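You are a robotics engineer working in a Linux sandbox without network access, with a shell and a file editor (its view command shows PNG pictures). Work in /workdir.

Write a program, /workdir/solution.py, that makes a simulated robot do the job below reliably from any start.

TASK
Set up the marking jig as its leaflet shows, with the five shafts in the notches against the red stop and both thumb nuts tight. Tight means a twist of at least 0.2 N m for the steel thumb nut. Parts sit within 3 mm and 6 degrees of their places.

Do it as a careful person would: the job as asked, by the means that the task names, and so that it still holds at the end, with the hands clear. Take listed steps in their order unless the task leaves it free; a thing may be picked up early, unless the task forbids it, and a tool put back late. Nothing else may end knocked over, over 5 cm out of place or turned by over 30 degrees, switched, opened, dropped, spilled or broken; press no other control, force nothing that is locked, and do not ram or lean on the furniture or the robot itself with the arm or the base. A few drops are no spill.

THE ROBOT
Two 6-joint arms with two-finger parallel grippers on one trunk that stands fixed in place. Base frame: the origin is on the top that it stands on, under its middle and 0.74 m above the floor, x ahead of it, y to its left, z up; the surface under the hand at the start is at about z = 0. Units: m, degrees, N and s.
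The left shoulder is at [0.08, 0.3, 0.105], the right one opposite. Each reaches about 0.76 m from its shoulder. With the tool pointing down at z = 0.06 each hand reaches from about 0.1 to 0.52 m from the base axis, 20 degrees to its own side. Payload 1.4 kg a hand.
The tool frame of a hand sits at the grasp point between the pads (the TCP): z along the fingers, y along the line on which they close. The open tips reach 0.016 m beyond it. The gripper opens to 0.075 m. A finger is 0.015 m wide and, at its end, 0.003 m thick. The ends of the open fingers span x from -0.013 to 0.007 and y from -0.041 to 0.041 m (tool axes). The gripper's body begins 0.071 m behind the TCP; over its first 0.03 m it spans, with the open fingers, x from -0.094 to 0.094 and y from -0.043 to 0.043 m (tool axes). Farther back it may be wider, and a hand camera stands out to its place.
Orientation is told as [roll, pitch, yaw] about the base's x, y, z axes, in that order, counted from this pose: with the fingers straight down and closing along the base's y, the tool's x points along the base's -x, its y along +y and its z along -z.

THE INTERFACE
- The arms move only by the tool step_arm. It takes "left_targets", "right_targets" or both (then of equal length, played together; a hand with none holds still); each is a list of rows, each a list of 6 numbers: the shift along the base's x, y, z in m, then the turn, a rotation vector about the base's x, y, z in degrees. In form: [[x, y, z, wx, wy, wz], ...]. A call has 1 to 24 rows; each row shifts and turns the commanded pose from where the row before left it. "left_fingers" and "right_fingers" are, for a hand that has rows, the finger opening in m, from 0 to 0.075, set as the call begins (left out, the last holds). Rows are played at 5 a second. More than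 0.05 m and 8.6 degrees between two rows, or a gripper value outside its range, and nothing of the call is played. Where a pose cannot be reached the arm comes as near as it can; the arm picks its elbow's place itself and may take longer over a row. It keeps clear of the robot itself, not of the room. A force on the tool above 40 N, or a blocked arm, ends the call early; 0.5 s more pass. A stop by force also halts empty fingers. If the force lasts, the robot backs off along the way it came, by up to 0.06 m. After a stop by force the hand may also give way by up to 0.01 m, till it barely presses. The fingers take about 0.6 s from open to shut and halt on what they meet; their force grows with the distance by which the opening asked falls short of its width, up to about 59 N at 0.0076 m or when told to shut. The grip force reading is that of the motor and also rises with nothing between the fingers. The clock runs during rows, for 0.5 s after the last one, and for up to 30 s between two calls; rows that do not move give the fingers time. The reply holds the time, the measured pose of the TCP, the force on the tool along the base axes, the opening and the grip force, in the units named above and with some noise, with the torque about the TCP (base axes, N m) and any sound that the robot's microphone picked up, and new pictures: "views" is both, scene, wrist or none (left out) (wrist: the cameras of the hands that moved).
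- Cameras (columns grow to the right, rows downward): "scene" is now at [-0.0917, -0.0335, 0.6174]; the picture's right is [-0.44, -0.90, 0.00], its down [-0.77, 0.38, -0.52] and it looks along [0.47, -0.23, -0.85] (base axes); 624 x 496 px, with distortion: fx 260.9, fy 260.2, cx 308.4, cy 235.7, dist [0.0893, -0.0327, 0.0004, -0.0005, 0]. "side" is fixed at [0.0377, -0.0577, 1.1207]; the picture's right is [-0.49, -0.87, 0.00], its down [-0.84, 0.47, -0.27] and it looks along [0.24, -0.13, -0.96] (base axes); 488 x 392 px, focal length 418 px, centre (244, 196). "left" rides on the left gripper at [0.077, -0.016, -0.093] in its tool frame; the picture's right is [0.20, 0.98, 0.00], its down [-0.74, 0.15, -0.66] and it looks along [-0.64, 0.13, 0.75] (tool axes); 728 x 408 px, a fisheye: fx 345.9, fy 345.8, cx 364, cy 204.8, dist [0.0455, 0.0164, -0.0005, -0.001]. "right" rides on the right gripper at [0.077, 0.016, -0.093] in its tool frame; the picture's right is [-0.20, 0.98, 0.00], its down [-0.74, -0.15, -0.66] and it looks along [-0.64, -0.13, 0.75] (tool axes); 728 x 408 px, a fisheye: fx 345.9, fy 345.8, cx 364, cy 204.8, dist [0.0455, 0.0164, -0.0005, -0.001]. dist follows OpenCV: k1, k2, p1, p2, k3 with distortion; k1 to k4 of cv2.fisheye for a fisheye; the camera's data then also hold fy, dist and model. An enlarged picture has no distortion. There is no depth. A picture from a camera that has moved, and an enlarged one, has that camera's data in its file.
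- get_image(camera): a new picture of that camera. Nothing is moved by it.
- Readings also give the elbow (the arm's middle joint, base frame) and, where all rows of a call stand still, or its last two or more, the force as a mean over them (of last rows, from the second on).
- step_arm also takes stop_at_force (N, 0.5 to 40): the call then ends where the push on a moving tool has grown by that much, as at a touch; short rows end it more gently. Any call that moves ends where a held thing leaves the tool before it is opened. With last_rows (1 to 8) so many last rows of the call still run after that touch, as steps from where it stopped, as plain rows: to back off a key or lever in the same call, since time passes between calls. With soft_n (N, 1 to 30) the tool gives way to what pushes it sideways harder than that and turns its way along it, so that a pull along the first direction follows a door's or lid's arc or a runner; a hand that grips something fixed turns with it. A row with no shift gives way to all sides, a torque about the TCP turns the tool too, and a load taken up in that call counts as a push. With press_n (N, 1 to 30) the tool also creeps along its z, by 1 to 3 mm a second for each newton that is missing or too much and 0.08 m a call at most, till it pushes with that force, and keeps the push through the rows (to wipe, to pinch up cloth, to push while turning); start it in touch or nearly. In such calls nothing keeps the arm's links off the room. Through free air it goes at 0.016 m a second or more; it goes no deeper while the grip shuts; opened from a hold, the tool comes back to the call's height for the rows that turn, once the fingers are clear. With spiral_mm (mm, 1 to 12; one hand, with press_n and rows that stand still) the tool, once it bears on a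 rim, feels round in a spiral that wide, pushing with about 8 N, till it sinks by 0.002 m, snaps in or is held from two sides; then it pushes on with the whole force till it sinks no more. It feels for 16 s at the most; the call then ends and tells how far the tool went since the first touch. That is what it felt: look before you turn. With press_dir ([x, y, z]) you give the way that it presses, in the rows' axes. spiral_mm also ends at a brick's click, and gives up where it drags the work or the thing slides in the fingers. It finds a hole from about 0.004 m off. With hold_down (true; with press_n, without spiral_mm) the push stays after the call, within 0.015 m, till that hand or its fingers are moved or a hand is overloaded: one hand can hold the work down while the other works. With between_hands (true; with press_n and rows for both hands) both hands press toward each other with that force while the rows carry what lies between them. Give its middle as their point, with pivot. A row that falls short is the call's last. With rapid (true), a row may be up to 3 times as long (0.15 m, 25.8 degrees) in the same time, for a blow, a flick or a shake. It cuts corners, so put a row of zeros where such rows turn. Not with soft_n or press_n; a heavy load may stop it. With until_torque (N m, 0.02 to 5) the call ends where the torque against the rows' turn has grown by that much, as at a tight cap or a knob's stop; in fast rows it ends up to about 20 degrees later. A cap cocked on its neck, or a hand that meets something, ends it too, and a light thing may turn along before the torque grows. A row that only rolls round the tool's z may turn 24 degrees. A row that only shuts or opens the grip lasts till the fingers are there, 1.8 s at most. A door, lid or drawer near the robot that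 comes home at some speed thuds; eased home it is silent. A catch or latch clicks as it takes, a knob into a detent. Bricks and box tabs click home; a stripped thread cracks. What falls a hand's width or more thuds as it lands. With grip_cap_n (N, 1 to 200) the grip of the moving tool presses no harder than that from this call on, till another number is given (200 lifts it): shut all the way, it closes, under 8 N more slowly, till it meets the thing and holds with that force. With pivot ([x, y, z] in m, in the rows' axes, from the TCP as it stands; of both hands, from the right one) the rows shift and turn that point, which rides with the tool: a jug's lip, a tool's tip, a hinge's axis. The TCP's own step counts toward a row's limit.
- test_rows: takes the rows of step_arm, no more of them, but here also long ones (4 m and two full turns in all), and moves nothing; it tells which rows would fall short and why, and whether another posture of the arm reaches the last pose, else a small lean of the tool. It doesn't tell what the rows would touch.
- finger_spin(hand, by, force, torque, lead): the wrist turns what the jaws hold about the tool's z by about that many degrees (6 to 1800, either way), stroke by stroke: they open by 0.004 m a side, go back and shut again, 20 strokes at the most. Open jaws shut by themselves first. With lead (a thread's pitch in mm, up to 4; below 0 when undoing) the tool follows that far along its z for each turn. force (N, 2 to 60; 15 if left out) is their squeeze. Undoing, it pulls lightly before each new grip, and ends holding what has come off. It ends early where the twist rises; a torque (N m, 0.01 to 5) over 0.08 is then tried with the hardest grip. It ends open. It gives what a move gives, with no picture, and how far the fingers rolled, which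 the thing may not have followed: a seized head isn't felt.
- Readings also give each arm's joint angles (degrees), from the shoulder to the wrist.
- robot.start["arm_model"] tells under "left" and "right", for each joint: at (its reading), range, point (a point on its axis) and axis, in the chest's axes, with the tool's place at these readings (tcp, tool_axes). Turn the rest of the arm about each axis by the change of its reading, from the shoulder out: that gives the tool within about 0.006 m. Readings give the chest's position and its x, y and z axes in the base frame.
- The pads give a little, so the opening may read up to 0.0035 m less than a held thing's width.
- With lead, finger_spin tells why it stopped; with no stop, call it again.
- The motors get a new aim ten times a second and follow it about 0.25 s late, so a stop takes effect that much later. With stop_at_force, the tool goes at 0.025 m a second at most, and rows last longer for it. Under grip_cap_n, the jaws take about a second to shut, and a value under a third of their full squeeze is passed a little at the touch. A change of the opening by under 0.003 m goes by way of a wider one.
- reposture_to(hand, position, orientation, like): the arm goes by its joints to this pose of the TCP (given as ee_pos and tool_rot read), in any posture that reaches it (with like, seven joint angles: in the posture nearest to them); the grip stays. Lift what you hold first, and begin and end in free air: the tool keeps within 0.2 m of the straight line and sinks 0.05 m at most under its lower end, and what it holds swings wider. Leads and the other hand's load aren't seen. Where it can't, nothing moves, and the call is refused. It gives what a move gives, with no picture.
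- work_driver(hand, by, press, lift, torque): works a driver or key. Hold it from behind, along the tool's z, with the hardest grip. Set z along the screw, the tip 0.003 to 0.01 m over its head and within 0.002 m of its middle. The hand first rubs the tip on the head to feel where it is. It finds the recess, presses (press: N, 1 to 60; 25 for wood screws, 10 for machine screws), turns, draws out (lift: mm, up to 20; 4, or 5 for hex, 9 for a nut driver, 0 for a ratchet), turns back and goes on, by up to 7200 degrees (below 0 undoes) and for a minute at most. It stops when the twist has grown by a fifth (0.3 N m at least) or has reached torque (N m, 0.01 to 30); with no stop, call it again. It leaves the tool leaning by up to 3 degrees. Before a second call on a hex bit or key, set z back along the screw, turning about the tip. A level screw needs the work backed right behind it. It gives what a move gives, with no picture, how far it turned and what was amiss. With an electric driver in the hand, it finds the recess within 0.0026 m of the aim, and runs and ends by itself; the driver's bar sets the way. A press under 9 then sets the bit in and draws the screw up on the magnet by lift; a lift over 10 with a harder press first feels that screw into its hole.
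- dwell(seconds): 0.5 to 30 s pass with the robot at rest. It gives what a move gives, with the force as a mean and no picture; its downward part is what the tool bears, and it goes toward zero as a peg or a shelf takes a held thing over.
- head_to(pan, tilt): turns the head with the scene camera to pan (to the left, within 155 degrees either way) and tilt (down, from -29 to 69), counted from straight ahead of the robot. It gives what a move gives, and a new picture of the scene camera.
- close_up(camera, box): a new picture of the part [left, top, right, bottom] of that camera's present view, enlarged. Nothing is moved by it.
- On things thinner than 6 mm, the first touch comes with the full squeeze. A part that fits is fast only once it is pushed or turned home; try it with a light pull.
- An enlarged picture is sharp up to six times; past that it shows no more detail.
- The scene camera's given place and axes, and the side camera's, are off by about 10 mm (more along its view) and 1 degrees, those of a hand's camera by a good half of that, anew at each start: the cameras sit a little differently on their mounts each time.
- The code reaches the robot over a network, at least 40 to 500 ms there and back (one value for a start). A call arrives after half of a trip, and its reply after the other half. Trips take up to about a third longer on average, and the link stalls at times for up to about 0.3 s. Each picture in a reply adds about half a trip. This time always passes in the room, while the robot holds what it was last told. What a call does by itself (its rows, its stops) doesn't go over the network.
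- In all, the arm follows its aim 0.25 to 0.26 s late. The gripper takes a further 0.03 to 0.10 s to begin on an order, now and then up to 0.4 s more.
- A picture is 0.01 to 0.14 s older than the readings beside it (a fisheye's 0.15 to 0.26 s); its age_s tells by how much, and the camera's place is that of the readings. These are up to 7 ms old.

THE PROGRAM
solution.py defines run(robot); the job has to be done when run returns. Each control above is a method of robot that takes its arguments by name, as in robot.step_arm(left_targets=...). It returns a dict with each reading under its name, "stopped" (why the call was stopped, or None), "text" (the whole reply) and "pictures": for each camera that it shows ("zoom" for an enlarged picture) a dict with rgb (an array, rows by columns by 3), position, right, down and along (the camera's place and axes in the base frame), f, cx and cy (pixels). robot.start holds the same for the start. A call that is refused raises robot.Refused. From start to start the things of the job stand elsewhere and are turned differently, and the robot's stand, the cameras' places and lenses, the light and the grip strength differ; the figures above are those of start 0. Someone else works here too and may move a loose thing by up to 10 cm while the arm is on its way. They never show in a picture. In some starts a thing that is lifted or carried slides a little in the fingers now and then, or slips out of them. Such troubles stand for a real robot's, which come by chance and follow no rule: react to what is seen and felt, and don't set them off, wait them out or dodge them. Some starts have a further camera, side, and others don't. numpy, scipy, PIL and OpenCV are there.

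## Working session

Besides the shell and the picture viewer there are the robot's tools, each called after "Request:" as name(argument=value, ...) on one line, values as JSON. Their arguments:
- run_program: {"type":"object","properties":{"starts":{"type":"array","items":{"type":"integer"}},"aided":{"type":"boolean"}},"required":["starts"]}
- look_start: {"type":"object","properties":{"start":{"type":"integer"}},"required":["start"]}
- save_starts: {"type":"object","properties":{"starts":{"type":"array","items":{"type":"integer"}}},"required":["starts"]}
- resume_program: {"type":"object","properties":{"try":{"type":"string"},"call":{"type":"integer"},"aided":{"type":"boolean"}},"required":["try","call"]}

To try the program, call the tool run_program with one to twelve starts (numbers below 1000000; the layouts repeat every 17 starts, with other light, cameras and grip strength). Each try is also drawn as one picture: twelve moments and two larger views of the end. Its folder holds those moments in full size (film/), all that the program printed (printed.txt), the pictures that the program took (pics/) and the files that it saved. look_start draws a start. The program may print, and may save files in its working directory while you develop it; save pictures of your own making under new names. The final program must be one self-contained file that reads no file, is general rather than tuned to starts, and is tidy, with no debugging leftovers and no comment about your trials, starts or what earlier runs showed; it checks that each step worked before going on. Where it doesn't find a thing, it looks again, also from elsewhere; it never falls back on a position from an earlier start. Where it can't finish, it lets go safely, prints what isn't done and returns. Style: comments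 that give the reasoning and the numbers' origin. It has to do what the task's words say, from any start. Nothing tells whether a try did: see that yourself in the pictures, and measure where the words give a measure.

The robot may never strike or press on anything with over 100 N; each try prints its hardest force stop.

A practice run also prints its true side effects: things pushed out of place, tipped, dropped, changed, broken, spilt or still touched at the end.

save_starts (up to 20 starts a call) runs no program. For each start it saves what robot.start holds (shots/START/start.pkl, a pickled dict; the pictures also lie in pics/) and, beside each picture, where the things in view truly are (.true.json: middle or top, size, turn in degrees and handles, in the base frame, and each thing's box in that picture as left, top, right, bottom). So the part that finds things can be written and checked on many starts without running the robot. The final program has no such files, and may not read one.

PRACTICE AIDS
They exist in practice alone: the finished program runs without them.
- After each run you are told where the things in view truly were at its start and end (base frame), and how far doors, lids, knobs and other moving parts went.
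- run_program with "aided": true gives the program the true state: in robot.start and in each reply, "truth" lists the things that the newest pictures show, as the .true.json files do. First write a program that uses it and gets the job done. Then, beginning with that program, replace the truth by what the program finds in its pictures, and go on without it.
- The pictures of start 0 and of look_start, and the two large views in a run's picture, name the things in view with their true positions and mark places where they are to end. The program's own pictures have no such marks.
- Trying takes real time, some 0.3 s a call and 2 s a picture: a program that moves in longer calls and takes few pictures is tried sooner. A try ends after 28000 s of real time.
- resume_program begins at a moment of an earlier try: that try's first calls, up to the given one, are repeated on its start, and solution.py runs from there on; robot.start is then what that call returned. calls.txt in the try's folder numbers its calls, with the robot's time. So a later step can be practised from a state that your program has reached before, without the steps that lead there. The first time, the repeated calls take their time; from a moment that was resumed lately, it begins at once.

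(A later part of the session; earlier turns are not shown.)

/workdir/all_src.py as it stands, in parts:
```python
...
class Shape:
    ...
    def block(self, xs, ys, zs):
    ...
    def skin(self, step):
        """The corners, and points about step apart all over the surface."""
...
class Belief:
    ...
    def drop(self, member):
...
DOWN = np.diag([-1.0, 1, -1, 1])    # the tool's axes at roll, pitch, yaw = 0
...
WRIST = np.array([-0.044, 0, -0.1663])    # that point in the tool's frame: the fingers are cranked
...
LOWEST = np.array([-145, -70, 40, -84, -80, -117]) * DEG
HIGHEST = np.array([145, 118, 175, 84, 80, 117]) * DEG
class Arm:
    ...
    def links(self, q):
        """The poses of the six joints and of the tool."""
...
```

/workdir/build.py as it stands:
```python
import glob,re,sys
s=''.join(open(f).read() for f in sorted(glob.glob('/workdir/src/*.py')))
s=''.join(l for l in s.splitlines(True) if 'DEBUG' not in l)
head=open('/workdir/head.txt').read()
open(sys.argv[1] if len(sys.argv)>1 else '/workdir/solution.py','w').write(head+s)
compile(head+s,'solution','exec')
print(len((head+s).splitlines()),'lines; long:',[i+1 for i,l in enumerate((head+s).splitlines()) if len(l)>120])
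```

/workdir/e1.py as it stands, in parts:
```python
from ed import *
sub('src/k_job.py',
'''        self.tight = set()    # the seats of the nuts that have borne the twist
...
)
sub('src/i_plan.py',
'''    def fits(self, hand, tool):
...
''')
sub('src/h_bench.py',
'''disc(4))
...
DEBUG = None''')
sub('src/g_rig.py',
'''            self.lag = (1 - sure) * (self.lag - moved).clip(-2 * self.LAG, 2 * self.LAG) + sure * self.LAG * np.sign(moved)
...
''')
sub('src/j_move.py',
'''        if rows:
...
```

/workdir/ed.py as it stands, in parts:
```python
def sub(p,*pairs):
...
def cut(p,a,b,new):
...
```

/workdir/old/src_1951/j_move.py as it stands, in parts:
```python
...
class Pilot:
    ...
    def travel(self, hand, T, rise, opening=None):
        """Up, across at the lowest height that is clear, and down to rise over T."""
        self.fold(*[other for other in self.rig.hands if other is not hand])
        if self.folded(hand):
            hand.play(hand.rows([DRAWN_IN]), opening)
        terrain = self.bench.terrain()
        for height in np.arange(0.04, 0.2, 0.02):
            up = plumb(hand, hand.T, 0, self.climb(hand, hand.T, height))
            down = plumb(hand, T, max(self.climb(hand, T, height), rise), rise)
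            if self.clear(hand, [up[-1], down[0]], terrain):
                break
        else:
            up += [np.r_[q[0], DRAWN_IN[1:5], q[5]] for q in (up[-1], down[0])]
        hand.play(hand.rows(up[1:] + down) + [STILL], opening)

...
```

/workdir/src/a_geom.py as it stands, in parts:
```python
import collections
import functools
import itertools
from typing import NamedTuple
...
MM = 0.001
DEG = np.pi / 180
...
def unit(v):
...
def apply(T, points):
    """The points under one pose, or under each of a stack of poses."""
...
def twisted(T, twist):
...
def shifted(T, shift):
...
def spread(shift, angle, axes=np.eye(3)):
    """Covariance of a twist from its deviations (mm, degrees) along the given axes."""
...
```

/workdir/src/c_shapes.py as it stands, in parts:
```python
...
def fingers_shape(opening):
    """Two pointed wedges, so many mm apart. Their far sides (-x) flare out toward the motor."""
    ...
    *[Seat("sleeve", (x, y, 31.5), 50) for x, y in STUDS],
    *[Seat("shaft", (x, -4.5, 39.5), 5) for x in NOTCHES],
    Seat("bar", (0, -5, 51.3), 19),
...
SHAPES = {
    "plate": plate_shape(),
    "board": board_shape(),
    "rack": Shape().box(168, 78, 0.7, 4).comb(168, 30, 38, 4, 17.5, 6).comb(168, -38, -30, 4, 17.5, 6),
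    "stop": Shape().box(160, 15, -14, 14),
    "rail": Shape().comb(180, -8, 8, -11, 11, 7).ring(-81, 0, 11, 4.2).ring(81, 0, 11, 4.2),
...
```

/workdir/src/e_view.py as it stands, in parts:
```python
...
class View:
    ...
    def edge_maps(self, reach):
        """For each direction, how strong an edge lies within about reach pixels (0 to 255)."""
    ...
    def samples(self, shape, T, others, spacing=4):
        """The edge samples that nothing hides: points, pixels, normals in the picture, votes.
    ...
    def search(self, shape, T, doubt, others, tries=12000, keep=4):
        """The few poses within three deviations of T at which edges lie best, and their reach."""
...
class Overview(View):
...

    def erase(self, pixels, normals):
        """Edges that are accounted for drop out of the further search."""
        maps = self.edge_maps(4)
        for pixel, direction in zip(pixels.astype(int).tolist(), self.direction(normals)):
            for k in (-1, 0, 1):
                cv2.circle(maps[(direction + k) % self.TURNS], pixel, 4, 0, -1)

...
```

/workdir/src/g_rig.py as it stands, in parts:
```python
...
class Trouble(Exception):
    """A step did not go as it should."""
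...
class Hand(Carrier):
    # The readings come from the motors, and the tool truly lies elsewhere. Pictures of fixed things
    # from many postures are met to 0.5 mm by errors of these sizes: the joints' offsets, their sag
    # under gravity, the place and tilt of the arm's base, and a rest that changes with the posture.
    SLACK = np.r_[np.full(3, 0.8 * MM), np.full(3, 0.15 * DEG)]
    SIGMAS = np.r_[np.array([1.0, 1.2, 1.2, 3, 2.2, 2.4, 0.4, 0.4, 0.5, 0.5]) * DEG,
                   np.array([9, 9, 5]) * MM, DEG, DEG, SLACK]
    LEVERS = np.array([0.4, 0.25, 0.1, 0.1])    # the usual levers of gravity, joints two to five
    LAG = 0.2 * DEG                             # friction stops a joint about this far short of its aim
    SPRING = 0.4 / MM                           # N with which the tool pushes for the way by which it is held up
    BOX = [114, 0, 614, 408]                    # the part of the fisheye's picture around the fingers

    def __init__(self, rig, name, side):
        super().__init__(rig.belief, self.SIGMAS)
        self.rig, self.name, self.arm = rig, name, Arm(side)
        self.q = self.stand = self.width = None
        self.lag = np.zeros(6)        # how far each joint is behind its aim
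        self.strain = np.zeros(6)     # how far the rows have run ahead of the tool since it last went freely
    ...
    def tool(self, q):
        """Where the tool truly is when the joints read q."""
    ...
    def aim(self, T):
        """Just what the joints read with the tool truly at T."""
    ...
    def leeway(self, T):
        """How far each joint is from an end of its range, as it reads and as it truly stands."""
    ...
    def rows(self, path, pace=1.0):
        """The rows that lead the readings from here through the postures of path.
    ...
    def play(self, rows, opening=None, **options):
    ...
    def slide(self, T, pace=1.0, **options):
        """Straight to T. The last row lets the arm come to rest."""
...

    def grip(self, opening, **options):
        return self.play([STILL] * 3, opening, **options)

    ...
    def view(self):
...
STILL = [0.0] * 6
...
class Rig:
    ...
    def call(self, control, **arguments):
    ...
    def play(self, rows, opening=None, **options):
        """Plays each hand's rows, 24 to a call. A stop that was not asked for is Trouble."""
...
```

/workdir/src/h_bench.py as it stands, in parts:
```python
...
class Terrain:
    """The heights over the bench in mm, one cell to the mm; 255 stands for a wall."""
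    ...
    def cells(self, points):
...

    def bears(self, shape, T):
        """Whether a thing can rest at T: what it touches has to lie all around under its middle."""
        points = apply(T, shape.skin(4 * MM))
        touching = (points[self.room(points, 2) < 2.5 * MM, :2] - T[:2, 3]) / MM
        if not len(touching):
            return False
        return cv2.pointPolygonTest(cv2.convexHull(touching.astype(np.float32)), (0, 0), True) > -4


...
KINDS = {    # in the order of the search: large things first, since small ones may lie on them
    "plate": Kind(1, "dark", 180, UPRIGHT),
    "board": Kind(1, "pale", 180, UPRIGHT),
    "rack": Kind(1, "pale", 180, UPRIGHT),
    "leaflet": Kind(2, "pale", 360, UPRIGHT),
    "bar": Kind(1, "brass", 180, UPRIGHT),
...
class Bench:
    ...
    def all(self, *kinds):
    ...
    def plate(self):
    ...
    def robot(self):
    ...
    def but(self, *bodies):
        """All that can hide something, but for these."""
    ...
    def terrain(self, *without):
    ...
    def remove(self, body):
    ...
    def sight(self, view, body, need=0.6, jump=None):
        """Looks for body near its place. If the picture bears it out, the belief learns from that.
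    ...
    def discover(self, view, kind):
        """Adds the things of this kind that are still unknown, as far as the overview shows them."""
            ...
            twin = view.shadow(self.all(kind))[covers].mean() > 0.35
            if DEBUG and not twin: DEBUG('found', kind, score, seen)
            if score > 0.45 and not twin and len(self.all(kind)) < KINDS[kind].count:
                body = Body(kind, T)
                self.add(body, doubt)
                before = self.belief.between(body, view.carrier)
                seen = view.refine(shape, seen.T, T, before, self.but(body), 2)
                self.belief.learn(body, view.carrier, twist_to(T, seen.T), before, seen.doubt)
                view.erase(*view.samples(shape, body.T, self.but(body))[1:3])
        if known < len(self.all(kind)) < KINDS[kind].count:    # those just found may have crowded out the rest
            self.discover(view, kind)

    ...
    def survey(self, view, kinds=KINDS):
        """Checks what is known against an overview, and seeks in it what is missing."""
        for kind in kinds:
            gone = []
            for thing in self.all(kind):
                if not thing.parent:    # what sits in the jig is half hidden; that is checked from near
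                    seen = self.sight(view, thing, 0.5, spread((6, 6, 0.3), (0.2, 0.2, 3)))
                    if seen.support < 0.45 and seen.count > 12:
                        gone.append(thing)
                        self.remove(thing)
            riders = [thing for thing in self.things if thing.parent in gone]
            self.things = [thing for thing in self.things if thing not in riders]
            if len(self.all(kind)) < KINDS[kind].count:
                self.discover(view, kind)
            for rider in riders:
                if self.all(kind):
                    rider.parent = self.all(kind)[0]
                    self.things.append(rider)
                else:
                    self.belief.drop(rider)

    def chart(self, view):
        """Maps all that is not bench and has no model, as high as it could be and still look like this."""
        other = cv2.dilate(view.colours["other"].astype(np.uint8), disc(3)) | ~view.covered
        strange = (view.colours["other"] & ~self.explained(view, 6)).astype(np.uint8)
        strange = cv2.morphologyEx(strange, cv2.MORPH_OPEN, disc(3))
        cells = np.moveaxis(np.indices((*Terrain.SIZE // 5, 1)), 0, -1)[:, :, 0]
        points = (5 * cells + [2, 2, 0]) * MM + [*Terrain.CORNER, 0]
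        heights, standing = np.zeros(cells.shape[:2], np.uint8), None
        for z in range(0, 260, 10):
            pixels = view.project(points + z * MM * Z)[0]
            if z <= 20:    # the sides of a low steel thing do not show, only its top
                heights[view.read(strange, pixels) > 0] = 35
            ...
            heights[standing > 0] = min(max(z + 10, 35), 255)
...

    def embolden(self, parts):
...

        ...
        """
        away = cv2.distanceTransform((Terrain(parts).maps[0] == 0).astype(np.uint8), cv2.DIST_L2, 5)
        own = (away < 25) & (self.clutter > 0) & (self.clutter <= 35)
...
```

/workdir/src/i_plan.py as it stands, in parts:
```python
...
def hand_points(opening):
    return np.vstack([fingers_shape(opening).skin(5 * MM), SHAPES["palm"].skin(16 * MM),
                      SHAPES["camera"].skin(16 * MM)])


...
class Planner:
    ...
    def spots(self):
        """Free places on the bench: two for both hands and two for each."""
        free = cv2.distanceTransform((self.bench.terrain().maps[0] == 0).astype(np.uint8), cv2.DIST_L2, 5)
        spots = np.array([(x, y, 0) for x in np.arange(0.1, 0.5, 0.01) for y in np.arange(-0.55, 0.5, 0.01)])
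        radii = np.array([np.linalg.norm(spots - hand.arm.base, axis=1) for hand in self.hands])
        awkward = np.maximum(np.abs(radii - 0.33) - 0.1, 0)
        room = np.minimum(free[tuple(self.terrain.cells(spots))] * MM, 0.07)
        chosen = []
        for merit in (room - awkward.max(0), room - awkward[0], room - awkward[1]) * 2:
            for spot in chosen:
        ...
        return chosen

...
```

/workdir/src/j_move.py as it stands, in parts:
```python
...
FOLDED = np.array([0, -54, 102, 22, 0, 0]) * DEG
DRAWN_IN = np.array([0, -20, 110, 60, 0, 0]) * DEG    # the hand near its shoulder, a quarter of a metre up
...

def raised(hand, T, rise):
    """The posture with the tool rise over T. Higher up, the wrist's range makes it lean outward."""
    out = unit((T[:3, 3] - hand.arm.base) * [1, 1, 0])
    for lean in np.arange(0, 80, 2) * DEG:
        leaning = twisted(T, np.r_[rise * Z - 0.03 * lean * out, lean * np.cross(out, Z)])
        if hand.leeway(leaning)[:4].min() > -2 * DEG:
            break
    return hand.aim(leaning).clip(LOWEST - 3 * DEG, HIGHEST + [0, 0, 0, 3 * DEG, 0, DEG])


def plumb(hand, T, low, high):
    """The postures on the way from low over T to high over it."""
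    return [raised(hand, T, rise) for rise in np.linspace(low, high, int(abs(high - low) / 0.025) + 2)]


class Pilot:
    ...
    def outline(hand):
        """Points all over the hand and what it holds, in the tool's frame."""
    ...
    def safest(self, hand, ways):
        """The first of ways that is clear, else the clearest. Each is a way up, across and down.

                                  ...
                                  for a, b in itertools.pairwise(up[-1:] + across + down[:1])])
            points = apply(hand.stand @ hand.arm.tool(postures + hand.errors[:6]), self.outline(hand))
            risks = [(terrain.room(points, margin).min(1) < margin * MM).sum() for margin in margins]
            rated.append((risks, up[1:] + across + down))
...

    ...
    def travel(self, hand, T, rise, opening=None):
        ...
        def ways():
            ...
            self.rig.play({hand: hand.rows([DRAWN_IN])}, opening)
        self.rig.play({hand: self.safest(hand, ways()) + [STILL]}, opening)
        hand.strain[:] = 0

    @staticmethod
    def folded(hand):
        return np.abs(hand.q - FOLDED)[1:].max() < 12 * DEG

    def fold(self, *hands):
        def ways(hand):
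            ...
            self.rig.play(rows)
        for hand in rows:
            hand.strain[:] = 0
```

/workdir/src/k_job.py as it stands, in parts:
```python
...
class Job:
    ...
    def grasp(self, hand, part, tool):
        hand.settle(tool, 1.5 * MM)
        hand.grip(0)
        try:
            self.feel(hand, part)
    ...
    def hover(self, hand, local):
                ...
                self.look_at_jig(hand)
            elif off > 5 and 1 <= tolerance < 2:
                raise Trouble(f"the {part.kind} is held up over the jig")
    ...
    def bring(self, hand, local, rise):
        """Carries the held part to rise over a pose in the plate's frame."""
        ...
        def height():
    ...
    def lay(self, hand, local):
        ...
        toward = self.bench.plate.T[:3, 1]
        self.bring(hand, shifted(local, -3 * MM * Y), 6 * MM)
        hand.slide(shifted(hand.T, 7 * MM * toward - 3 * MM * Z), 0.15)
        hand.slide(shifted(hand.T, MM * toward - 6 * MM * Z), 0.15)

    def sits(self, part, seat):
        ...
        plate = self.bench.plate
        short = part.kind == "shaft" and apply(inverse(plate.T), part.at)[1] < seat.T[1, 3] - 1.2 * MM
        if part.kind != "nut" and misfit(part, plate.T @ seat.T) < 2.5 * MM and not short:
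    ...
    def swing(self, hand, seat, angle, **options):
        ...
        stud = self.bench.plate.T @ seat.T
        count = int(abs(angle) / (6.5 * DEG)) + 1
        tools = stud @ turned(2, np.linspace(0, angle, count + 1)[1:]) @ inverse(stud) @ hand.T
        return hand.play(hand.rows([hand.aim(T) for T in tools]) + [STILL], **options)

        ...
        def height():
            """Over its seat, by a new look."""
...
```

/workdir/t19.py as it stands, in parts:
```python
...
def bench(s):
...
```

```bash
cd /workdir && cp -r src old/src_018 && cat > e2.py <<'E'
from ed import *
cut('src/j_move.py','def raised(hand, T, rise):','def plumb','''def raised(hand, T, rise):
    """The posture with the tool rise over T. Higher up, the wrist's range makes it lean outward."""
    wrist = (apply(T, WRIST) - hand.arm.base) * [1, 1, 0]
    out, nearest = unit(wrist), min(np.linalg.norm(wrist), 0.2)
    for lean in np.arange(0, 80, 2) * DEG:
        leaning = twisted(T, np.r_[rise * Z - 0.03 * lean * out, lean * np.cross(out, Z)])
        # The wrist must keep off the swivel's axis, or the arm would swing round.
        leaning = shifted(leaning, max(nearest - (apply(leaning, WRIST) - hand.arm.base) @ out, 0) * out)
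        if hand.leeway(leaning)[:4].min() > -2 * DEG:
            break
    return hand.aim(leaning).clip(LOWEST - 3 * DEG, HIGHEST + [0, 0, 0, 3 * DEG, 0, DEG])


''')
sub('src/j_move.py',
'''            points = apply(hand.stand @ hand.arm.tool(postures + hand.errors[:6]), self.outline(hand))
''','''            links = hand.stand @ np.array(hand.arm.links(postures + hand.errors[:6]))
            points = np.hstack([apply(links[-1], self.outline(hand)), apply(links[2], SHAPES["elbow"].hull)])
''',
'''        self.rig.play({hand: self.safest(hand, ways()) + [STILL]}, opening)
        hand.strain[:] = 0
''','''        self.rig.play({hand: self.safest(hand, ways()) + [STILL]}, opening)
        hand.strain[:] = 0
        if np.linalg.norm(hand.T[:3, 3] - hand.tool(raised(hand, T, rise))[:3, 3]) > 35 * MM:
            raise Trouble(f"the {hand.name} hand did not get there")
''',
'''        for hand in rows:
            hand.strain[:] = 0''','''        for hand in rows:
            hand.strain[:] = 0
            if not self.folded(hand):    # it has stuck where it keeps clear of itself, so it goes by its joints
                hand.reposture(DRAWN_IN)
                self.rig.play({hand: hand.rows([FOLDED])})''',
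'''        return np.abs(hand.q - FOLDED)[1:].max() < 12 * DEG''','''        return np.abs(hand.q - FOLDED).max() < 12 * DEG''')
sub('src/g_rig.py',
'''    LAG = 0.2 * DEG                             # friction stops a joint about this far short of its aim
''','''    # Friction stops each joint about this far short of its aim: half of what it loses when it turns back.
    LAG = np.array([0.09, 0.2, 0.16, 0.13, 0.12, 0.12]) * DEG
''',
'''    def grip(self, opening, **options):''','''    def reposture(self, q):
        """Lets the robot find its own way to posture q."""
        T = self.arm.tool(q) @ DOWN
        self.rig.call("reposture_to", hand=self.name, position=T[:3, 3].tolist(),
                      orientation=Rotation.from_matrix(T[:3, :3]).as_euler("xyz", degrees=True).tolist(),
                      like=list(self.rig.robot.start[self.name + "_joint angles"]))

    def grip(self, opening, **options):''')
sub('src/c_shapes.py',
'''    "foot":''','''    "wrist": Shape().block((-104, 16), (-55, 55), (-290, -200)),
    "elbow": Shape().block((-50, 50), (-50, 50), (-50, 50)),
    "foot":''',
'(x, -4.5, 39.5)','(x, -4.2, 39.8)')
sub('src/i_plan.py',
'''    return np.vstack([fingers_shape(opening).skin(5 * MM), SHAPES["palm"].skin(16 * MM),
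                      SHAPES["camera"].skin(16 * MM)])''',
'''    return np.vstack([fingers_shape(opening).skin(5 * MM), SHAPES["palm"].skin(16 * MM),
                      SHAPES["camera"].skin(16 * MM), SHAPES["wrist"].skin(45 * MM)])''',
'''        free = cv2.distanceTransform((self.bench.terrain().maps[0] == 0).astype(np.uint8), cv2.DIST_L2, 5)
        spots = np.array([(x, y, 0) for x in np.arange(0.1, 0.5, 0.01) for y in np.arange(-0.55, 0.5, 0.01)])
        radii = np.array([np.linalg.norm(spots - hand.arm.base, axis=1) for hand in self.hands])
        awkward = np.maximum(np.abs(radii - 0.33) - 0.1, 0)
        room = np.minimum(free[tuple(self.terrain.cells(spots))] * MM, 0.07)
        chosen = []
''','''        terrain = self.bench.terrain()
        spots = np.array([(x, y, 0) for x in np.arange(0.1, 0.5, 0.01) for y in np.arange(-0.5, 0.5, 0.01)])
        radii = np.array([np.linalg.norm(spots - hand.arm.base, axis=1) for hand in self.hands])
        awkward = np.maximum(np.abs(radii - 0.33) - 0.1, 0)
        # The fingers want 7 cm of bare bench around them, a leaning wrist 20 cm to what is tall.
        bare, open_ = (terrain.away(height)[tuple(terrain.cells(spots))] * MM for height in (0, 150))
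        room, chosen = np.minimum(bare, 0.07) + 0.3 * np.minimum(open_, 0.2), []
''')
sub('src/h_bench.py',
'''    def bears(self''','''    def away(self, height=0):
        """For each cell, how many mm it is from anything over this height."""
        return cv2.distanceTransform((self.maps[0] <= height).astype(np.uint8), cv2.DIST_L2, 5)

    def bears(self''',
'''cv2.distanceTransform((Terrain(parts).maps[0] == 0).astype(np.uint8), cv2.DIST_L2, 5)''','Terrain(parts).away()',
'''                view.erase(*view.samples(shape, body.T, self.but(body))[1:3])
''','''                view.erase(body, self.but(body))
''')
cut('src/h_bench.py','''        for kind in kinds:
            gone = []''','    def chart','''        for thing in [thing for kind in kinds for thing in self.all(kind)]:
            if not thing.parent:    # what sits in the jig is half hidden; that is checked from near
                seen = self.sight(view, thing, 0.5, spread((6, 6, 0.3), (0.2, 0.2, 3)))
                if seen.support < 0.45 and seen.count > 12:
                    self.remove(thing)
        if not self.all("plate"):    # if it has been moved, what sits on it has gone along
            riders = [thing for thing in self.things if thing.seat]
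            self.things = [thing for thing in self.things if not thing.seat]
            self.discover(view, "plate")
            for rider in riders:
                if self.all("plate"):
                    rider.parent = self.plate
                    self.things.append(rider)
                else:
                    self.belief.drop(rider)
        missing = [kind for kind in kinds if len(self.all(kind)) < KINDS[kind].count]
        for thing in self.things if missing else []:
            view.erase(thing, self.but(thing))
        for kind in missing:
            self.discover(view, kind)

''')
sub('src/e_view.py',
'''    def erase(self, pixels, normals):
        """Edges that are accounted for drop out of the further search."""
        maps = self.edge_maps(4)
''','''    def erase(self, body, others):
        """Edges that are accounted for drop out of the further search."""
        maps, (_, pixels, normals, _) = self.edge_maps(4), self.samples(body.shape, body.T, others)
''')
sub('src/k_job.py',
'off > 5 and 1 <= tolerance < 2','off > 8 and 1 <= tolerance < 2',
'''        self.bring(hand, shifted(local, -3 * MM * Y), 6 * MM)
        hand.slide(shifted(hand.T, 7 * MM * toward - 3 * MM * Z), 0.15)
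        hand.slide(shifted(hand.T, MM * toward - 6 * MM * Z), 0.15)
''','''        self.bring(hand, shifted(local, -6 * MM * Y), 6 * MM)
        hand.slide(shifted(hand.T, -3 * MM * Z), 0.15)
        # Sent 3 mm too far, the arm pushes with about 1 N; more would tilt the stop on its dowels.
        gap = ((self.bench.plate.T @ local)[:3, 3] - hand.held.at) @ toward
        hand.slide(shifted(hand.T, (gap + 3 * MM) * toward), 0.15)
        hand.slide(shifted(hand.T, -6 * MM * Z), 0.15)
''',
'seat.T[1, 3] - 1.2 * MM','seat.T[1, 3] - 1.5 * MM',
'''        hand.grip(0)
        if hand.width < 2 * MM:''','''        with contextlib.suppress(Trouble):    # if the part has fallen out, the robot tells that by a stop
            hand.grip(0)
        if hand.width < 2 * MM:''',
'''        count = int(abs(angle) / (6.5 * DEG)) + 1
''','''        count = int(abs(angle) / (7.9 * DEG)) + 1
''',
'''hand.rows([hand.aim(T) for T in tools]) + [STILL]''','''hand.rows([hand.aim(T) for T in tools], 1.15) + [STILL]''')
sub('head.txt','import collections\n','import collections\nimport contextlib\n')
E
python3 e2.py; grep -n "^import\|^from" src/*.py lib.py | head -20; head -c 400 src/a_geom.py; cat t32.py
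```

```text
src/a_geom.py:1:import collections
src/a_geom.py:2:import functools
src/a_geom.py:3:import itertools
src/a_geom.py:4:from typing import NamedTuple
src/a_geom.py:6:import cv2
src/a_geom.py:7:import numpy as np
src/a_geom.py:8:from scipy import ndimage
src/a_geom.py:9:from scipy.spatial import ConvexHull
src/a_geom.py:10:from scipy.spatial.transform import Rotation
lib.py:1:import glob
import collections
import functools
import itertools
from typing import NamedTuple

import cv2
import numpy as np
from scipy import ndimage
from scipy.spatial import ConvexHull
from scipy.spatial.transform import Rotation

MM = 0.001
DEG = np.pi / 180
X, Y, Z = np.eye(3)


# ---------------------------------------------------------------------------
# Poses: 4 x 4 matrices. A twist is a shift and from rp import *
import resource,time,cProfile,pstats
job=state('015_start0',21); b=job.bench; b.things=[]; b.belief.members=b.belief.members[:3]
def go():
    v=overview(job,'015_start0',20); print(v.size)
    b.survey(v); b.chart(v)
cProfile.run('go()','/tmp/prof'); print(resource.getrusage(0).ru_maxrss//1024)
pstats.Stats('/tmp/prof').sort_stats('cumtime').print_stats(28)
print(' '.join(f"{t.kind}{np.round(t.at*1e3)}" for t in b.things))Traceback (most recent call last):
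  File "/workdir/e2.py", line 134, in <module>
    sub('head.txt','import collections\n','import collections\nimport contextlib\n')
    ~~~^^^^^^^^^^^^^^^^^^^^^^^^^^^^^^^^^^^^^^^^^^^^^^^^^^^^^^^^^^^^^^^^^^^^^^^^^^^^^
  File "/workdir/ed.py", line 4, in sub
    assert s.count(a)==1,(p,a,s.count(a)); s=s.replace(a,b)
           ^^^^^^^^^^^^^
AssertionError: ('/workdir/head.txt', 'import collections\n', 0)
```

```bash
cd /workdir; head -30 src/a_geom.py; wc -l src/*.py; ls runs | tail -20; ls
```

```text
import collections
import functools
import itertools
from typing import NamedTuple

import cv2
import numpy as np
from scipy import ndimage
from scipy.spatial import ConvexHull
from scipy.spatial.transform import Rotation

MM = 0.001
DEG = np.pi / 180
X, Y, Z = np.eye(3)


# ---------------------------------------------------------------------------
# Poses: 4 x 4 matrices. A twist is a shift and a rotation vector in base axes,
# the turn taken about the pose's own origin, just as in a row of step_arm.
# ---------------------------------------------------------------------------

def unit(v):
    return v / (np.linalg.norm(v, axis=-1, keepdims=True) + 1e-12)


def turn(vector):
    return cv2.Rodrigues(np.asarray(vector, float))[0]


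def turn_vector(R):
    93 src/a_geom.py
   149 src/b_shape.py
   108 src/c_shapes.py
   125 src/d_belief.py
   287 src/e_view.py
    54 src/f_arm.py
   248 src/g_rig.py
   400 src/h_bench.py
   216 src/i_plan.py
   102 src/j_move.py
   504 src/k_job.py
     6 src/z_run.py
  2292 total
013_start0
014_start0
015_start0
015_start1
015_start10
015_start11
015_start2
015_start3
015_start4
015_start5
015_start6
015_start7
015_start8
015_start9
016_start4
017_start4
018_start35
018_start36
018_start37
018_start38
__pycache__
all_src.py
build.py
crops.py
dat.py
data
dev.py
dev_solution.py
devrun.py
e0.pkl
e1.py
e2.py
ea.pkl
eb.pkl
ed.py
ex.pkl
f1.pkl
f2.pkl
fing.pkl
fing.py
fing2.py
head.txt
kin.py
lg.sh
lib.py
limits_b.pkl
montage.py
nuts.pkl
o1.txt
o2.txt
old
ortho1.py
parshapes.py
pics
q.py
rp.py
runs
s1.txt
s2.txt
shots
show.py
sol_main.py
solution.py
src
start0
t1.py
t10.py
t11.py
t12.py
t13.py
t14.py
t15.py
t16.py
t17.py
t18.py
t19.py
t2.py
t20.py
t21.py
t22.py
t23.py
t24.py
t25.py
t26.py
t27.py
t28.py
t29.py
t3.py
t30.py
t31.py
t32.py
t33.py
t34.py
t35.py
t36.py
t37.py
t38.py
t39.py
t4.py
t40.py
t41.py
t42.py
t5.py
t6.py
t7.py
t8.py
t9.py
v
```

```bash
cd /workdir; sed -i 's/^import collections$/import collections\nimport contextlib/' src/a_geom.py; python3 build.py /tmp/x.py; cat head.txt src/a_geom.py src/b_shape.py src/c_shapes.py
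```

```text
2296 lines; long: []
"""Sets up the marking jig as its leaflet shows.

The head finds every part by laying a model of its edges over enlarged pictures. For each seat
of the jig, in the leaflet's order, a planner then picks the part, the hand and the grip. The
hands' cameras guide the grasp and the fit, and check the result. Whatever goes wrong, the hands
are emptied, the bench is looked at anew, and the work goes on from what is seen.
"""
import collections
import contextlib
import functools
import itertools
from typing import NamedTuple

import cv2
import numpy as np
from scipy import ndimage
from scipy.spatial import ConvexHull
from scipy.spatial.transform import Rotation

MM = 0.001
DEG = np.pi / 180
X, Y, Z = np.eye(3)


# ---------------------------------------------------------------------------
# Poses: 4 x 4 matrices. A twist is a shift and a rotation vector in base axes,
# the turn taken about the pose's own origin, just as in a row of step_arm.
# ---------------------------------------------------------------------------

def unit(v):
    return v / (np.linalg.norm(v, axis=-1, keepdims=True) + 1e-12)


def turn(vector):
    return cv2.Rodrigues(np.asarray(vector, float))[0]


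def turn_vector(R):
    return Rotation.from_matrix(R).as_rotvec()


def turn_between(a, b):
    """The least rotation that takes the unit vector a to b."""
    axis = np.cross(a, b)
    if np.linalg.norm(axis) < 1e-9:
        axis = np.cross(a, X if abs(a[0]) < 0.9 else Y)
    return turn(unit(axis) * np.arccos(np.clip(a @ b, -1, 1)))


def pose(p=(0, 0, 0), R=np.eye(3)):
    T = np.eye(4)
    T[:3, :3], T[:3, 3] = R, p
    return T


def inverse(T):
    return pose(-T[:3, :3].T @ T[:3, 3], T[:3, :3].T)


def apply(T, points):
    """The points under one pose, or under each of a stack of poses."""
    if T.ndim > 2:
        return points @ T[..., :3, :3].swapaxes(-1, -2) + T[..., None, :3, 3]
    return points @ T[:3, :3].T + T[:3, 3]


def twisted(T, twist):
    return pose(T[:3, 3] + twist[:3], turn(twist[3:]) @ T[:3, :3])


def shifted(T, shift):
    T = T.copy()
    T[..., :3, 3] += shift
    return T


def turned(axis, angle):
    """Poses that turn about the x, y or z axis (0, 1, 2) by each angle."""
    T = np.tile(np.eye(4), (*np.shape(angle), 1, 1))
    a, b = (axis + 1) % 3, (axis + 2) % 3
    T[..., a, a] = T[..., b, b] = np.cos(angle)
    T[..., b, a], T[..., a, b] = np.sin(angle), -np.sin(angle)
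    return T


def twist_to(A, B):
    return np.r_[B[:3, 3] - A[:3, 3], turn_vector(B[:3, :3] @ A[:3, :3].T)]


def spread(shift, angle, axes=np.eye(3)):
    """Covariance of a twist from its deviations (mm, degrees) along the given axes."""
    sigma = np.r_[np.ones(3) * shift * MM, np.ones(3) * angle * DEG]
    A = np.kron(np.eye(2), axes)
    return A @ np.diag(sigma ** 2) @ A.T


def carry_over(R, lever):
    """Takes a twist in the axes R to base axes, and to a point that lies lever away."""
    A = np.kron(np.eye(2), R)
    A[:3, 3:] = np.cross(R.T, lever).T
    return A


# ---------------------------------------------------------------------------
# Shapes: convex solids (what hides and what is in the way) and the edges that
# a camera sees on them. Sizes are given in mm.
# ---------------------------------------------------------------------------

class Shape:
    FACES = 14    # every solid is padded to this many planes, so that they stack
    STEP = 1.5    # mm between two samples of an edge

    def __init__(self):
        self.planes = np.zeros((0, self.FACES, 4))
        self.corners = []                 # of each solid
        self.points = np.zeros((0, 3))    # edge samples ...
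        self.tangents = np.zeros((0, 3))  # ... and the way the edge runs there
        self.runs = np.zeros(0, int)      # ... and which edge it is
        self.barrels = []                 # upright cylinders: their outline depends on the view

    def solid(self, corners):
        corners = np.array(corners, float) * MM
        planes = ConvexHull(corners).equations
        planes = planes[np.unique(planes.round(6), axis=0, return_index=True)[1]]
        planes = planes[np.arange(self.FACES) % len(planes)]
        self.planes = np.concatenate([self.planes, planes[None]])
        self.corners.append(corners)
        return self

    def edge(self, points, tangents):
        self.runs = np.r_[self.runs, np.full(len(points), self.runs.max(initial=-1) + 1)]
        self.points = np.vstack([self.points, points * MM])
        self.tangents = np.vstack([self.tangents, tangents])
        return self

    def line(self, *path):
        for a, b in itertools.pairwise(np.array(path, float)):
            count = int(np.linalg.norm(b - a) / self.STEP + 0.37) or 1
            share = (np.arange(count)[:, None] + 0.5) / count
            self.edge(a + share * (b - a), np.tile(unit(b - a), (count, 1)))
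        return self

    def ring(self, x, y, z, radius):
        angle = np.linspace(0, 2 * np.pi, 12 + 4 * int(radius * 0.77), endpoint=False)
        out = np.c_[np.cos(angle), np.sin(angle), 0 * angle]
        for half in np.split(out, 2):
            self.edge([x, y, z] + radius * half, np.cross(Z, half))
        return self

    def block(self, xs, ys, zs):
        return self.solid(list(itertools.product(xs, ys, zs)))

    def prism(self, outline, y0, y1):
        """The edges of an x-z outline drawn out from y0 to y1."""
        for y in (y0, y1):
            self.line(*[(x, y, z) for x, z in outline + outline[:1]])
        for x, z in outline:
            self.line((x, y0, z), (x, y1, z))
        return self

    def box(self, length, width, z0, z1):
        x, y = length / 2, width / 2
        self.prism([(-x, z0), (x, z0), (x, z1), (-x, z1)], -y, y)
        return self.block((-x, x), (-y, y), (z0, z1))

    def rod(self, x, y, z0, z1, radius, bevels=(0, 0)):
        """An upright cylinder; a bevel of None leaves that end without an edge."""
        low, high = (bevel or 0 for bevel in bevels)
        self.barrels.append(np.array([x, y, z0 + low, z1 - high, radius]) * MM)
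        for z, bevel, inward in ((z0, bevels[0], 1), (z1, bevels[1], -1)):
            if bevel is not None:
                self.ring(x, y, z + inward * bevel, radius)
        angle = np.arange(12) * np.pi / 6
        return self.solid([(x + radius * np.cos(a), y + radius * np.sin(a), z)
                           for a in angle for z in (z0, z1)])

    def comb(self, length, y0, y1, z0, z1, notch):
        """A bar with five V notches, each as deep as it is half wide."""
        feet = [-length / 2, *NOTCHES, length / 2]
        outline = [(feet[-1], z0), (feet[0], z0), (feet[0], z1)]
        for x in NOTCHES:
            outline += [(x - notch, z1), (x, z1 - notch), (x + notch, z1)]
        self.prism(outline + [(feet[-1], z1)], y0, y1)
        for a, b in itertools.pairwise(feet):
            tooth = [(x, z) for x, z in outline[1:] + [(feet[-1], z1)] if a <= x <= b]
            self.solid([(x, y, z) for x, z in tooth + [(a, z0), (b, z0)] for y in (y0, y1)])
        return self

    def outline(self, eye):
        """Points, tangents and runs of all edges for a camera at eye (in the shape's frame)."""
        points, tangents, runs = [self.points], [self.tangents], [self.runs]
        for x, y, z0, z1, radius in self.barrels:
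            toward = unit(np.array([eye[0] - x, eye[1] - y, 0]))
            cosine = min(radius / (np.hypot(eye[0] - x, eye[1] - y) + 1e-9), 1)
            count = int((z1 - z0) / MM / self.STEP + 0.37) or 1
            heights = z0 + (np.arange(count)[:, None] + 0.5) / count * (z1 - z0)
            for side in (-1, 1):
                out = cosine * toward + side * np.sqrt(1 - cosine ** 2) * np.array([-toward[1], toward[0], 0])
                points.append([x, y, 0] + radius * out + heights * Z)
                tangents.append(np.tile(Z, (count, 1)))
                runs.append(np.full(count, runs[-1].max(initial=-1) + 1))
        return np.vstack(points), np.vstack(tangents), np.concatenate(runs)

    def hull(self):
        return np.vstack(self.corners)

    def reach(self):
        return np.linalg.norm(self.hull, axis=1).max()

    def core(self):
        """A few points well inside it, its middle among them."""
        low, high = self.hull.min(0), self.hull.max(0)
        grid = low + (high - low) * np.array(list(itertools.product((0.15, 0.3, 0.5, 0.7, 0.85), repeat=3)))
        grid = grid[self.distance(grid) < 0]
        chosen = [np.linalg.norm(grid - grid.mean(0), axis=1).argmin()]
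        for _ in range(8):
            chosen.append(np.linalg.norm(grid[:, None] - grid[chosen], axis=2).min(1).argmax())
        return grid[chosen]

    @functools.cache
    def skin(self, step):
        """The corners, and points about step apart all over the surface."""
        points = []
        for corners in self.corners:
            for triangle in corners[ConvexHull(corners).simplices]:
                count = int(np.ptp(triangle, axis=0).max() / step) + 1
                i, j = np.triu_indices(count + 1)
                points.append(np.c_[i, j - i, count - j] / count @ triangle)
        points = np.vstack(points)
        return np.vstack([self.hull, points[np.unique(np.rint(points / step), axis=0, return_index=True)[1]]])

    def distance(self, points):
        """How far points (in the shape's frame) are from it; below 0 inside."""
        return (self.planes[:, :, :3] @ points.T + self.planes[:, :, 3:]).max(1).min(0)

    def hides(self, eye, points, skin=0.25 * MM):
        """Whether the sight lines from eye to points pass through it, deeper than skin."""
        normals = self.planes[:, :, :3]
        start = (normals @ eye + self.planes[:, :, 3] + skin)[:, :, None]
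        slope = normals @ (points - eye).T + 1e-12
        crossing = -start / slope
        enters = np.where(slope < 0, crossing, 0).max(1)
        leaves = np.where(slope > 0, crossing, 1).min(1)
        return (enters < leaves).any(0)


NOTCHES = (-64, -32, 0, 32, 64)


# The sizes were measured by laying these models over enlarged pictures.
HOLES = [(-45, 53), (45, 53)]
STUDS = [(-104, -5), (104, -5)]
PIN_ROWS = (19, -29)
BOARD_HOLES = list(itertools.product((-58, 58), (-28, 28)))
PLATE_TOP, STUD_TOP = 16, 66


def plate_shape():
    shape = Shape().box(244, 134, 2.2, PLATE_TOP)
    for x, y in HOLES:
        shape.ring(x, y, PLATE_TOP, 6).ring(x, y, PLATE_TOP, 4.1)
    for x, y in itertools.product((-81, 81), PIN_ROWS):
        shape.rod(x, y, PLATE_TOP, 28.5, 3, (None, 1.5))
    for x, y in STUDS:
        shape.rod(x, y, PLATE_TOP, STUD_TOP, 3.9, (None, 1.3))
    return shape


def board_shape():
    """It has holes for the dowels at one end and pegs at the other; room is left for pegs at both."""
    shape = Shape().box(168, 104, 0.7, 14)
    for y in (-28, 28):
        shape.rod(0, y, 14, 21.5, 3.4, (None, 0))
    for x, y in BOARD_HOLES:
        shape.block((x - 2.5, x + 2.5), (y - 2.5, y + 2.5), (14, 21))
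    return shape


def leaflet_shape():
    """An A3 sheet that leans back by 30 degrees from its lower edge, with a frame printed 8.4 mm inside."""
    section = [(0, 0), (0, 2), (148, 259), (152, 257), (152, 0)]
    shape = Shape().solid([(x, y, z) for x, z in section for y in (-210, 210)])
    for inset in (0, 8.4):
        corners = [(297, 210 - inset), (inset, 210 - inset), (inset, inset - 210), (297, inset - 210)]
        shape.line(*[(0.5 * up, y, 2.1 + 0.866 * up) for up, y in corners])
    return shape


@functools.cache
def fingers_shape(opening):
    """Two pointed wedges, so many mm apart. Their far sides (-x) flare out toward the motor."""
    sections = [(15.8, -4.3, 2.8), (1.7, -16.6, 5.3), (-11.4, -26, 7.6), (-47.8, -51, 22.8), (-62, -60, 25)]
    seen = [(-16.6, 0, 1.7), (-4.3, 0, 15.6), (6.6, 0, 15.8), (6.6, 2.8, 15.8), (6.7, 7.6, -11.4),
            (6.8, 22.8, -47.8)]
    shape = Shape()
    for side in (-1, 1):
        shape.line(*[(x, side * (y + opening / 2), z) for x, y, z in seen])
        for pair in itertools.pairwise(sections):
            shape.solid([(x, side * (y + opening / 2), z) for z, far, thick in pair
                         for x, y in itertools.product((far, 6.7), (0, thick))])
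    return shape


class Seat(NamedTuple):
    kind: str
    place: tuple     # of the part's middle in the plate's frame, in mm
    travel: float    # how many mm the part goes straight down after it first meets the jig

    @property
    def T(self):
        return pose(np.array(self.place) * MM) @ turned(0, np.pi / 2 * (self.kind == "shaft"))


SEATS = [    # in the order of the leaflet's steps 2 to 8; step 1, the plate, is in place
    *[Seat("dowel", (x, y, 22), 11) for x, y in HOLES],
    Seat("stop", (0, 53, 30), 23),
    *[Seat("rail", (0, y, 27), 13) for y in PIN_ROWS],
    *[Seat("sleeve", (x, y, 31.5), 50) for x, y in STUDS],
    *[Seat("shaft", (x, -4.2, 39.8), 5) for x in NOTCHES],
    Seat("bar", (0, -5, 51.3), 19),
    *[Seat("nut", (x, y, 66.8), 7) for x, y in STUDS],
]

SHAPES = {
    "plate": plate_shape(),
    "board": board_shape(),
    "rack": Shape().box(168, 78, 0.7, 4).comb(168, 30, 38, 4, 17.5, 6).comb(168, -38, -30, 4, 17.5, 6),
    "stop": Shape().box(160, 15, -14, 14),
    "rail": Shape().comb(180, -8, 8, -11, 11, 7).ring(-81, 0, 11, 4.2).ring(81, 0, 11, 4.2),
    "bar": Shape().box(232, 19.5, -4, 6).block((-80, 80), (-8, 8), (-6, -4)),    # a pad bears on the shafts
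    "shaft": Shape().rod(0, 0, -50, 50, 6, (1, 1)),
    "dowel": Shape().rod(0, 0, -16.4, 16.4, 4, (0.4, 0.4)),    # 34 long, but its ends are domed
    "sleeve": Shape().rod(0, 0, -15.5, 15.5, 9, (0.4, 0.4)),
    "nut": Shape().rod(0, 0, -1.5, 9.5, 12.8).rod(0, 0, -9.5, -1.5, 7.5),
    "leaflet": leaflet_shape(),
    # The robot's own parts, rounded up.
    "palm": Shape().block((-96, 8), (-45, 45), (-200, -66)),
    "camera": Shape().block((8, 96), (-42, 42), (-125, -69)),
    "wrist": Shape().block((-104, 16), (-55, 55), (-290, -200)),
    "elbow": Shape().block((-50, 50), (-50, 50), (-50, 50)),
    "foot": Shape().block((-38, 38), (-104, 104), (0, 2)),
    "turret": Shape().block((-42, 48), (-36, 36), (0, 136)),
    # What the robot keeps its hand out of, around its turret and foot; test_rows tells where.
    "sweep": Shape().rod(0, 0, 0, 136, 70).solid(
        [(x, side * y, z) for x in (-44, 44) for side in (-1, 1) for y, z in ((110, 0), (110, 20), (70, 70))]),
    "upper arm": Shape().block((-32, 32), (-36, 36), (-30, 300)),
    "mast": Shape().rod(12, 0, 0, 25, 54).solid(
        [(x + dx, y, z) for x, z in ((10, 25), (-90, 450)) for dx in (-32, 32) for y in (-32, 32)]),
}
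for end, face in itertools.product((-1, 1), repeat=2):
    SHAPES["stop"].ring(45 * end, 0, 14 * face, 4.5)
    SHAPES["bar"].ring(104 * end, 0, 1 + 5 * face, 5)
for face in (-1, 1):
    SHAPES["sleeve"].ring(0, 0, 15.5 * face, 4.6)
    SHAPES["nut"].ring(0, 0, 9.5 * face, 5)
```

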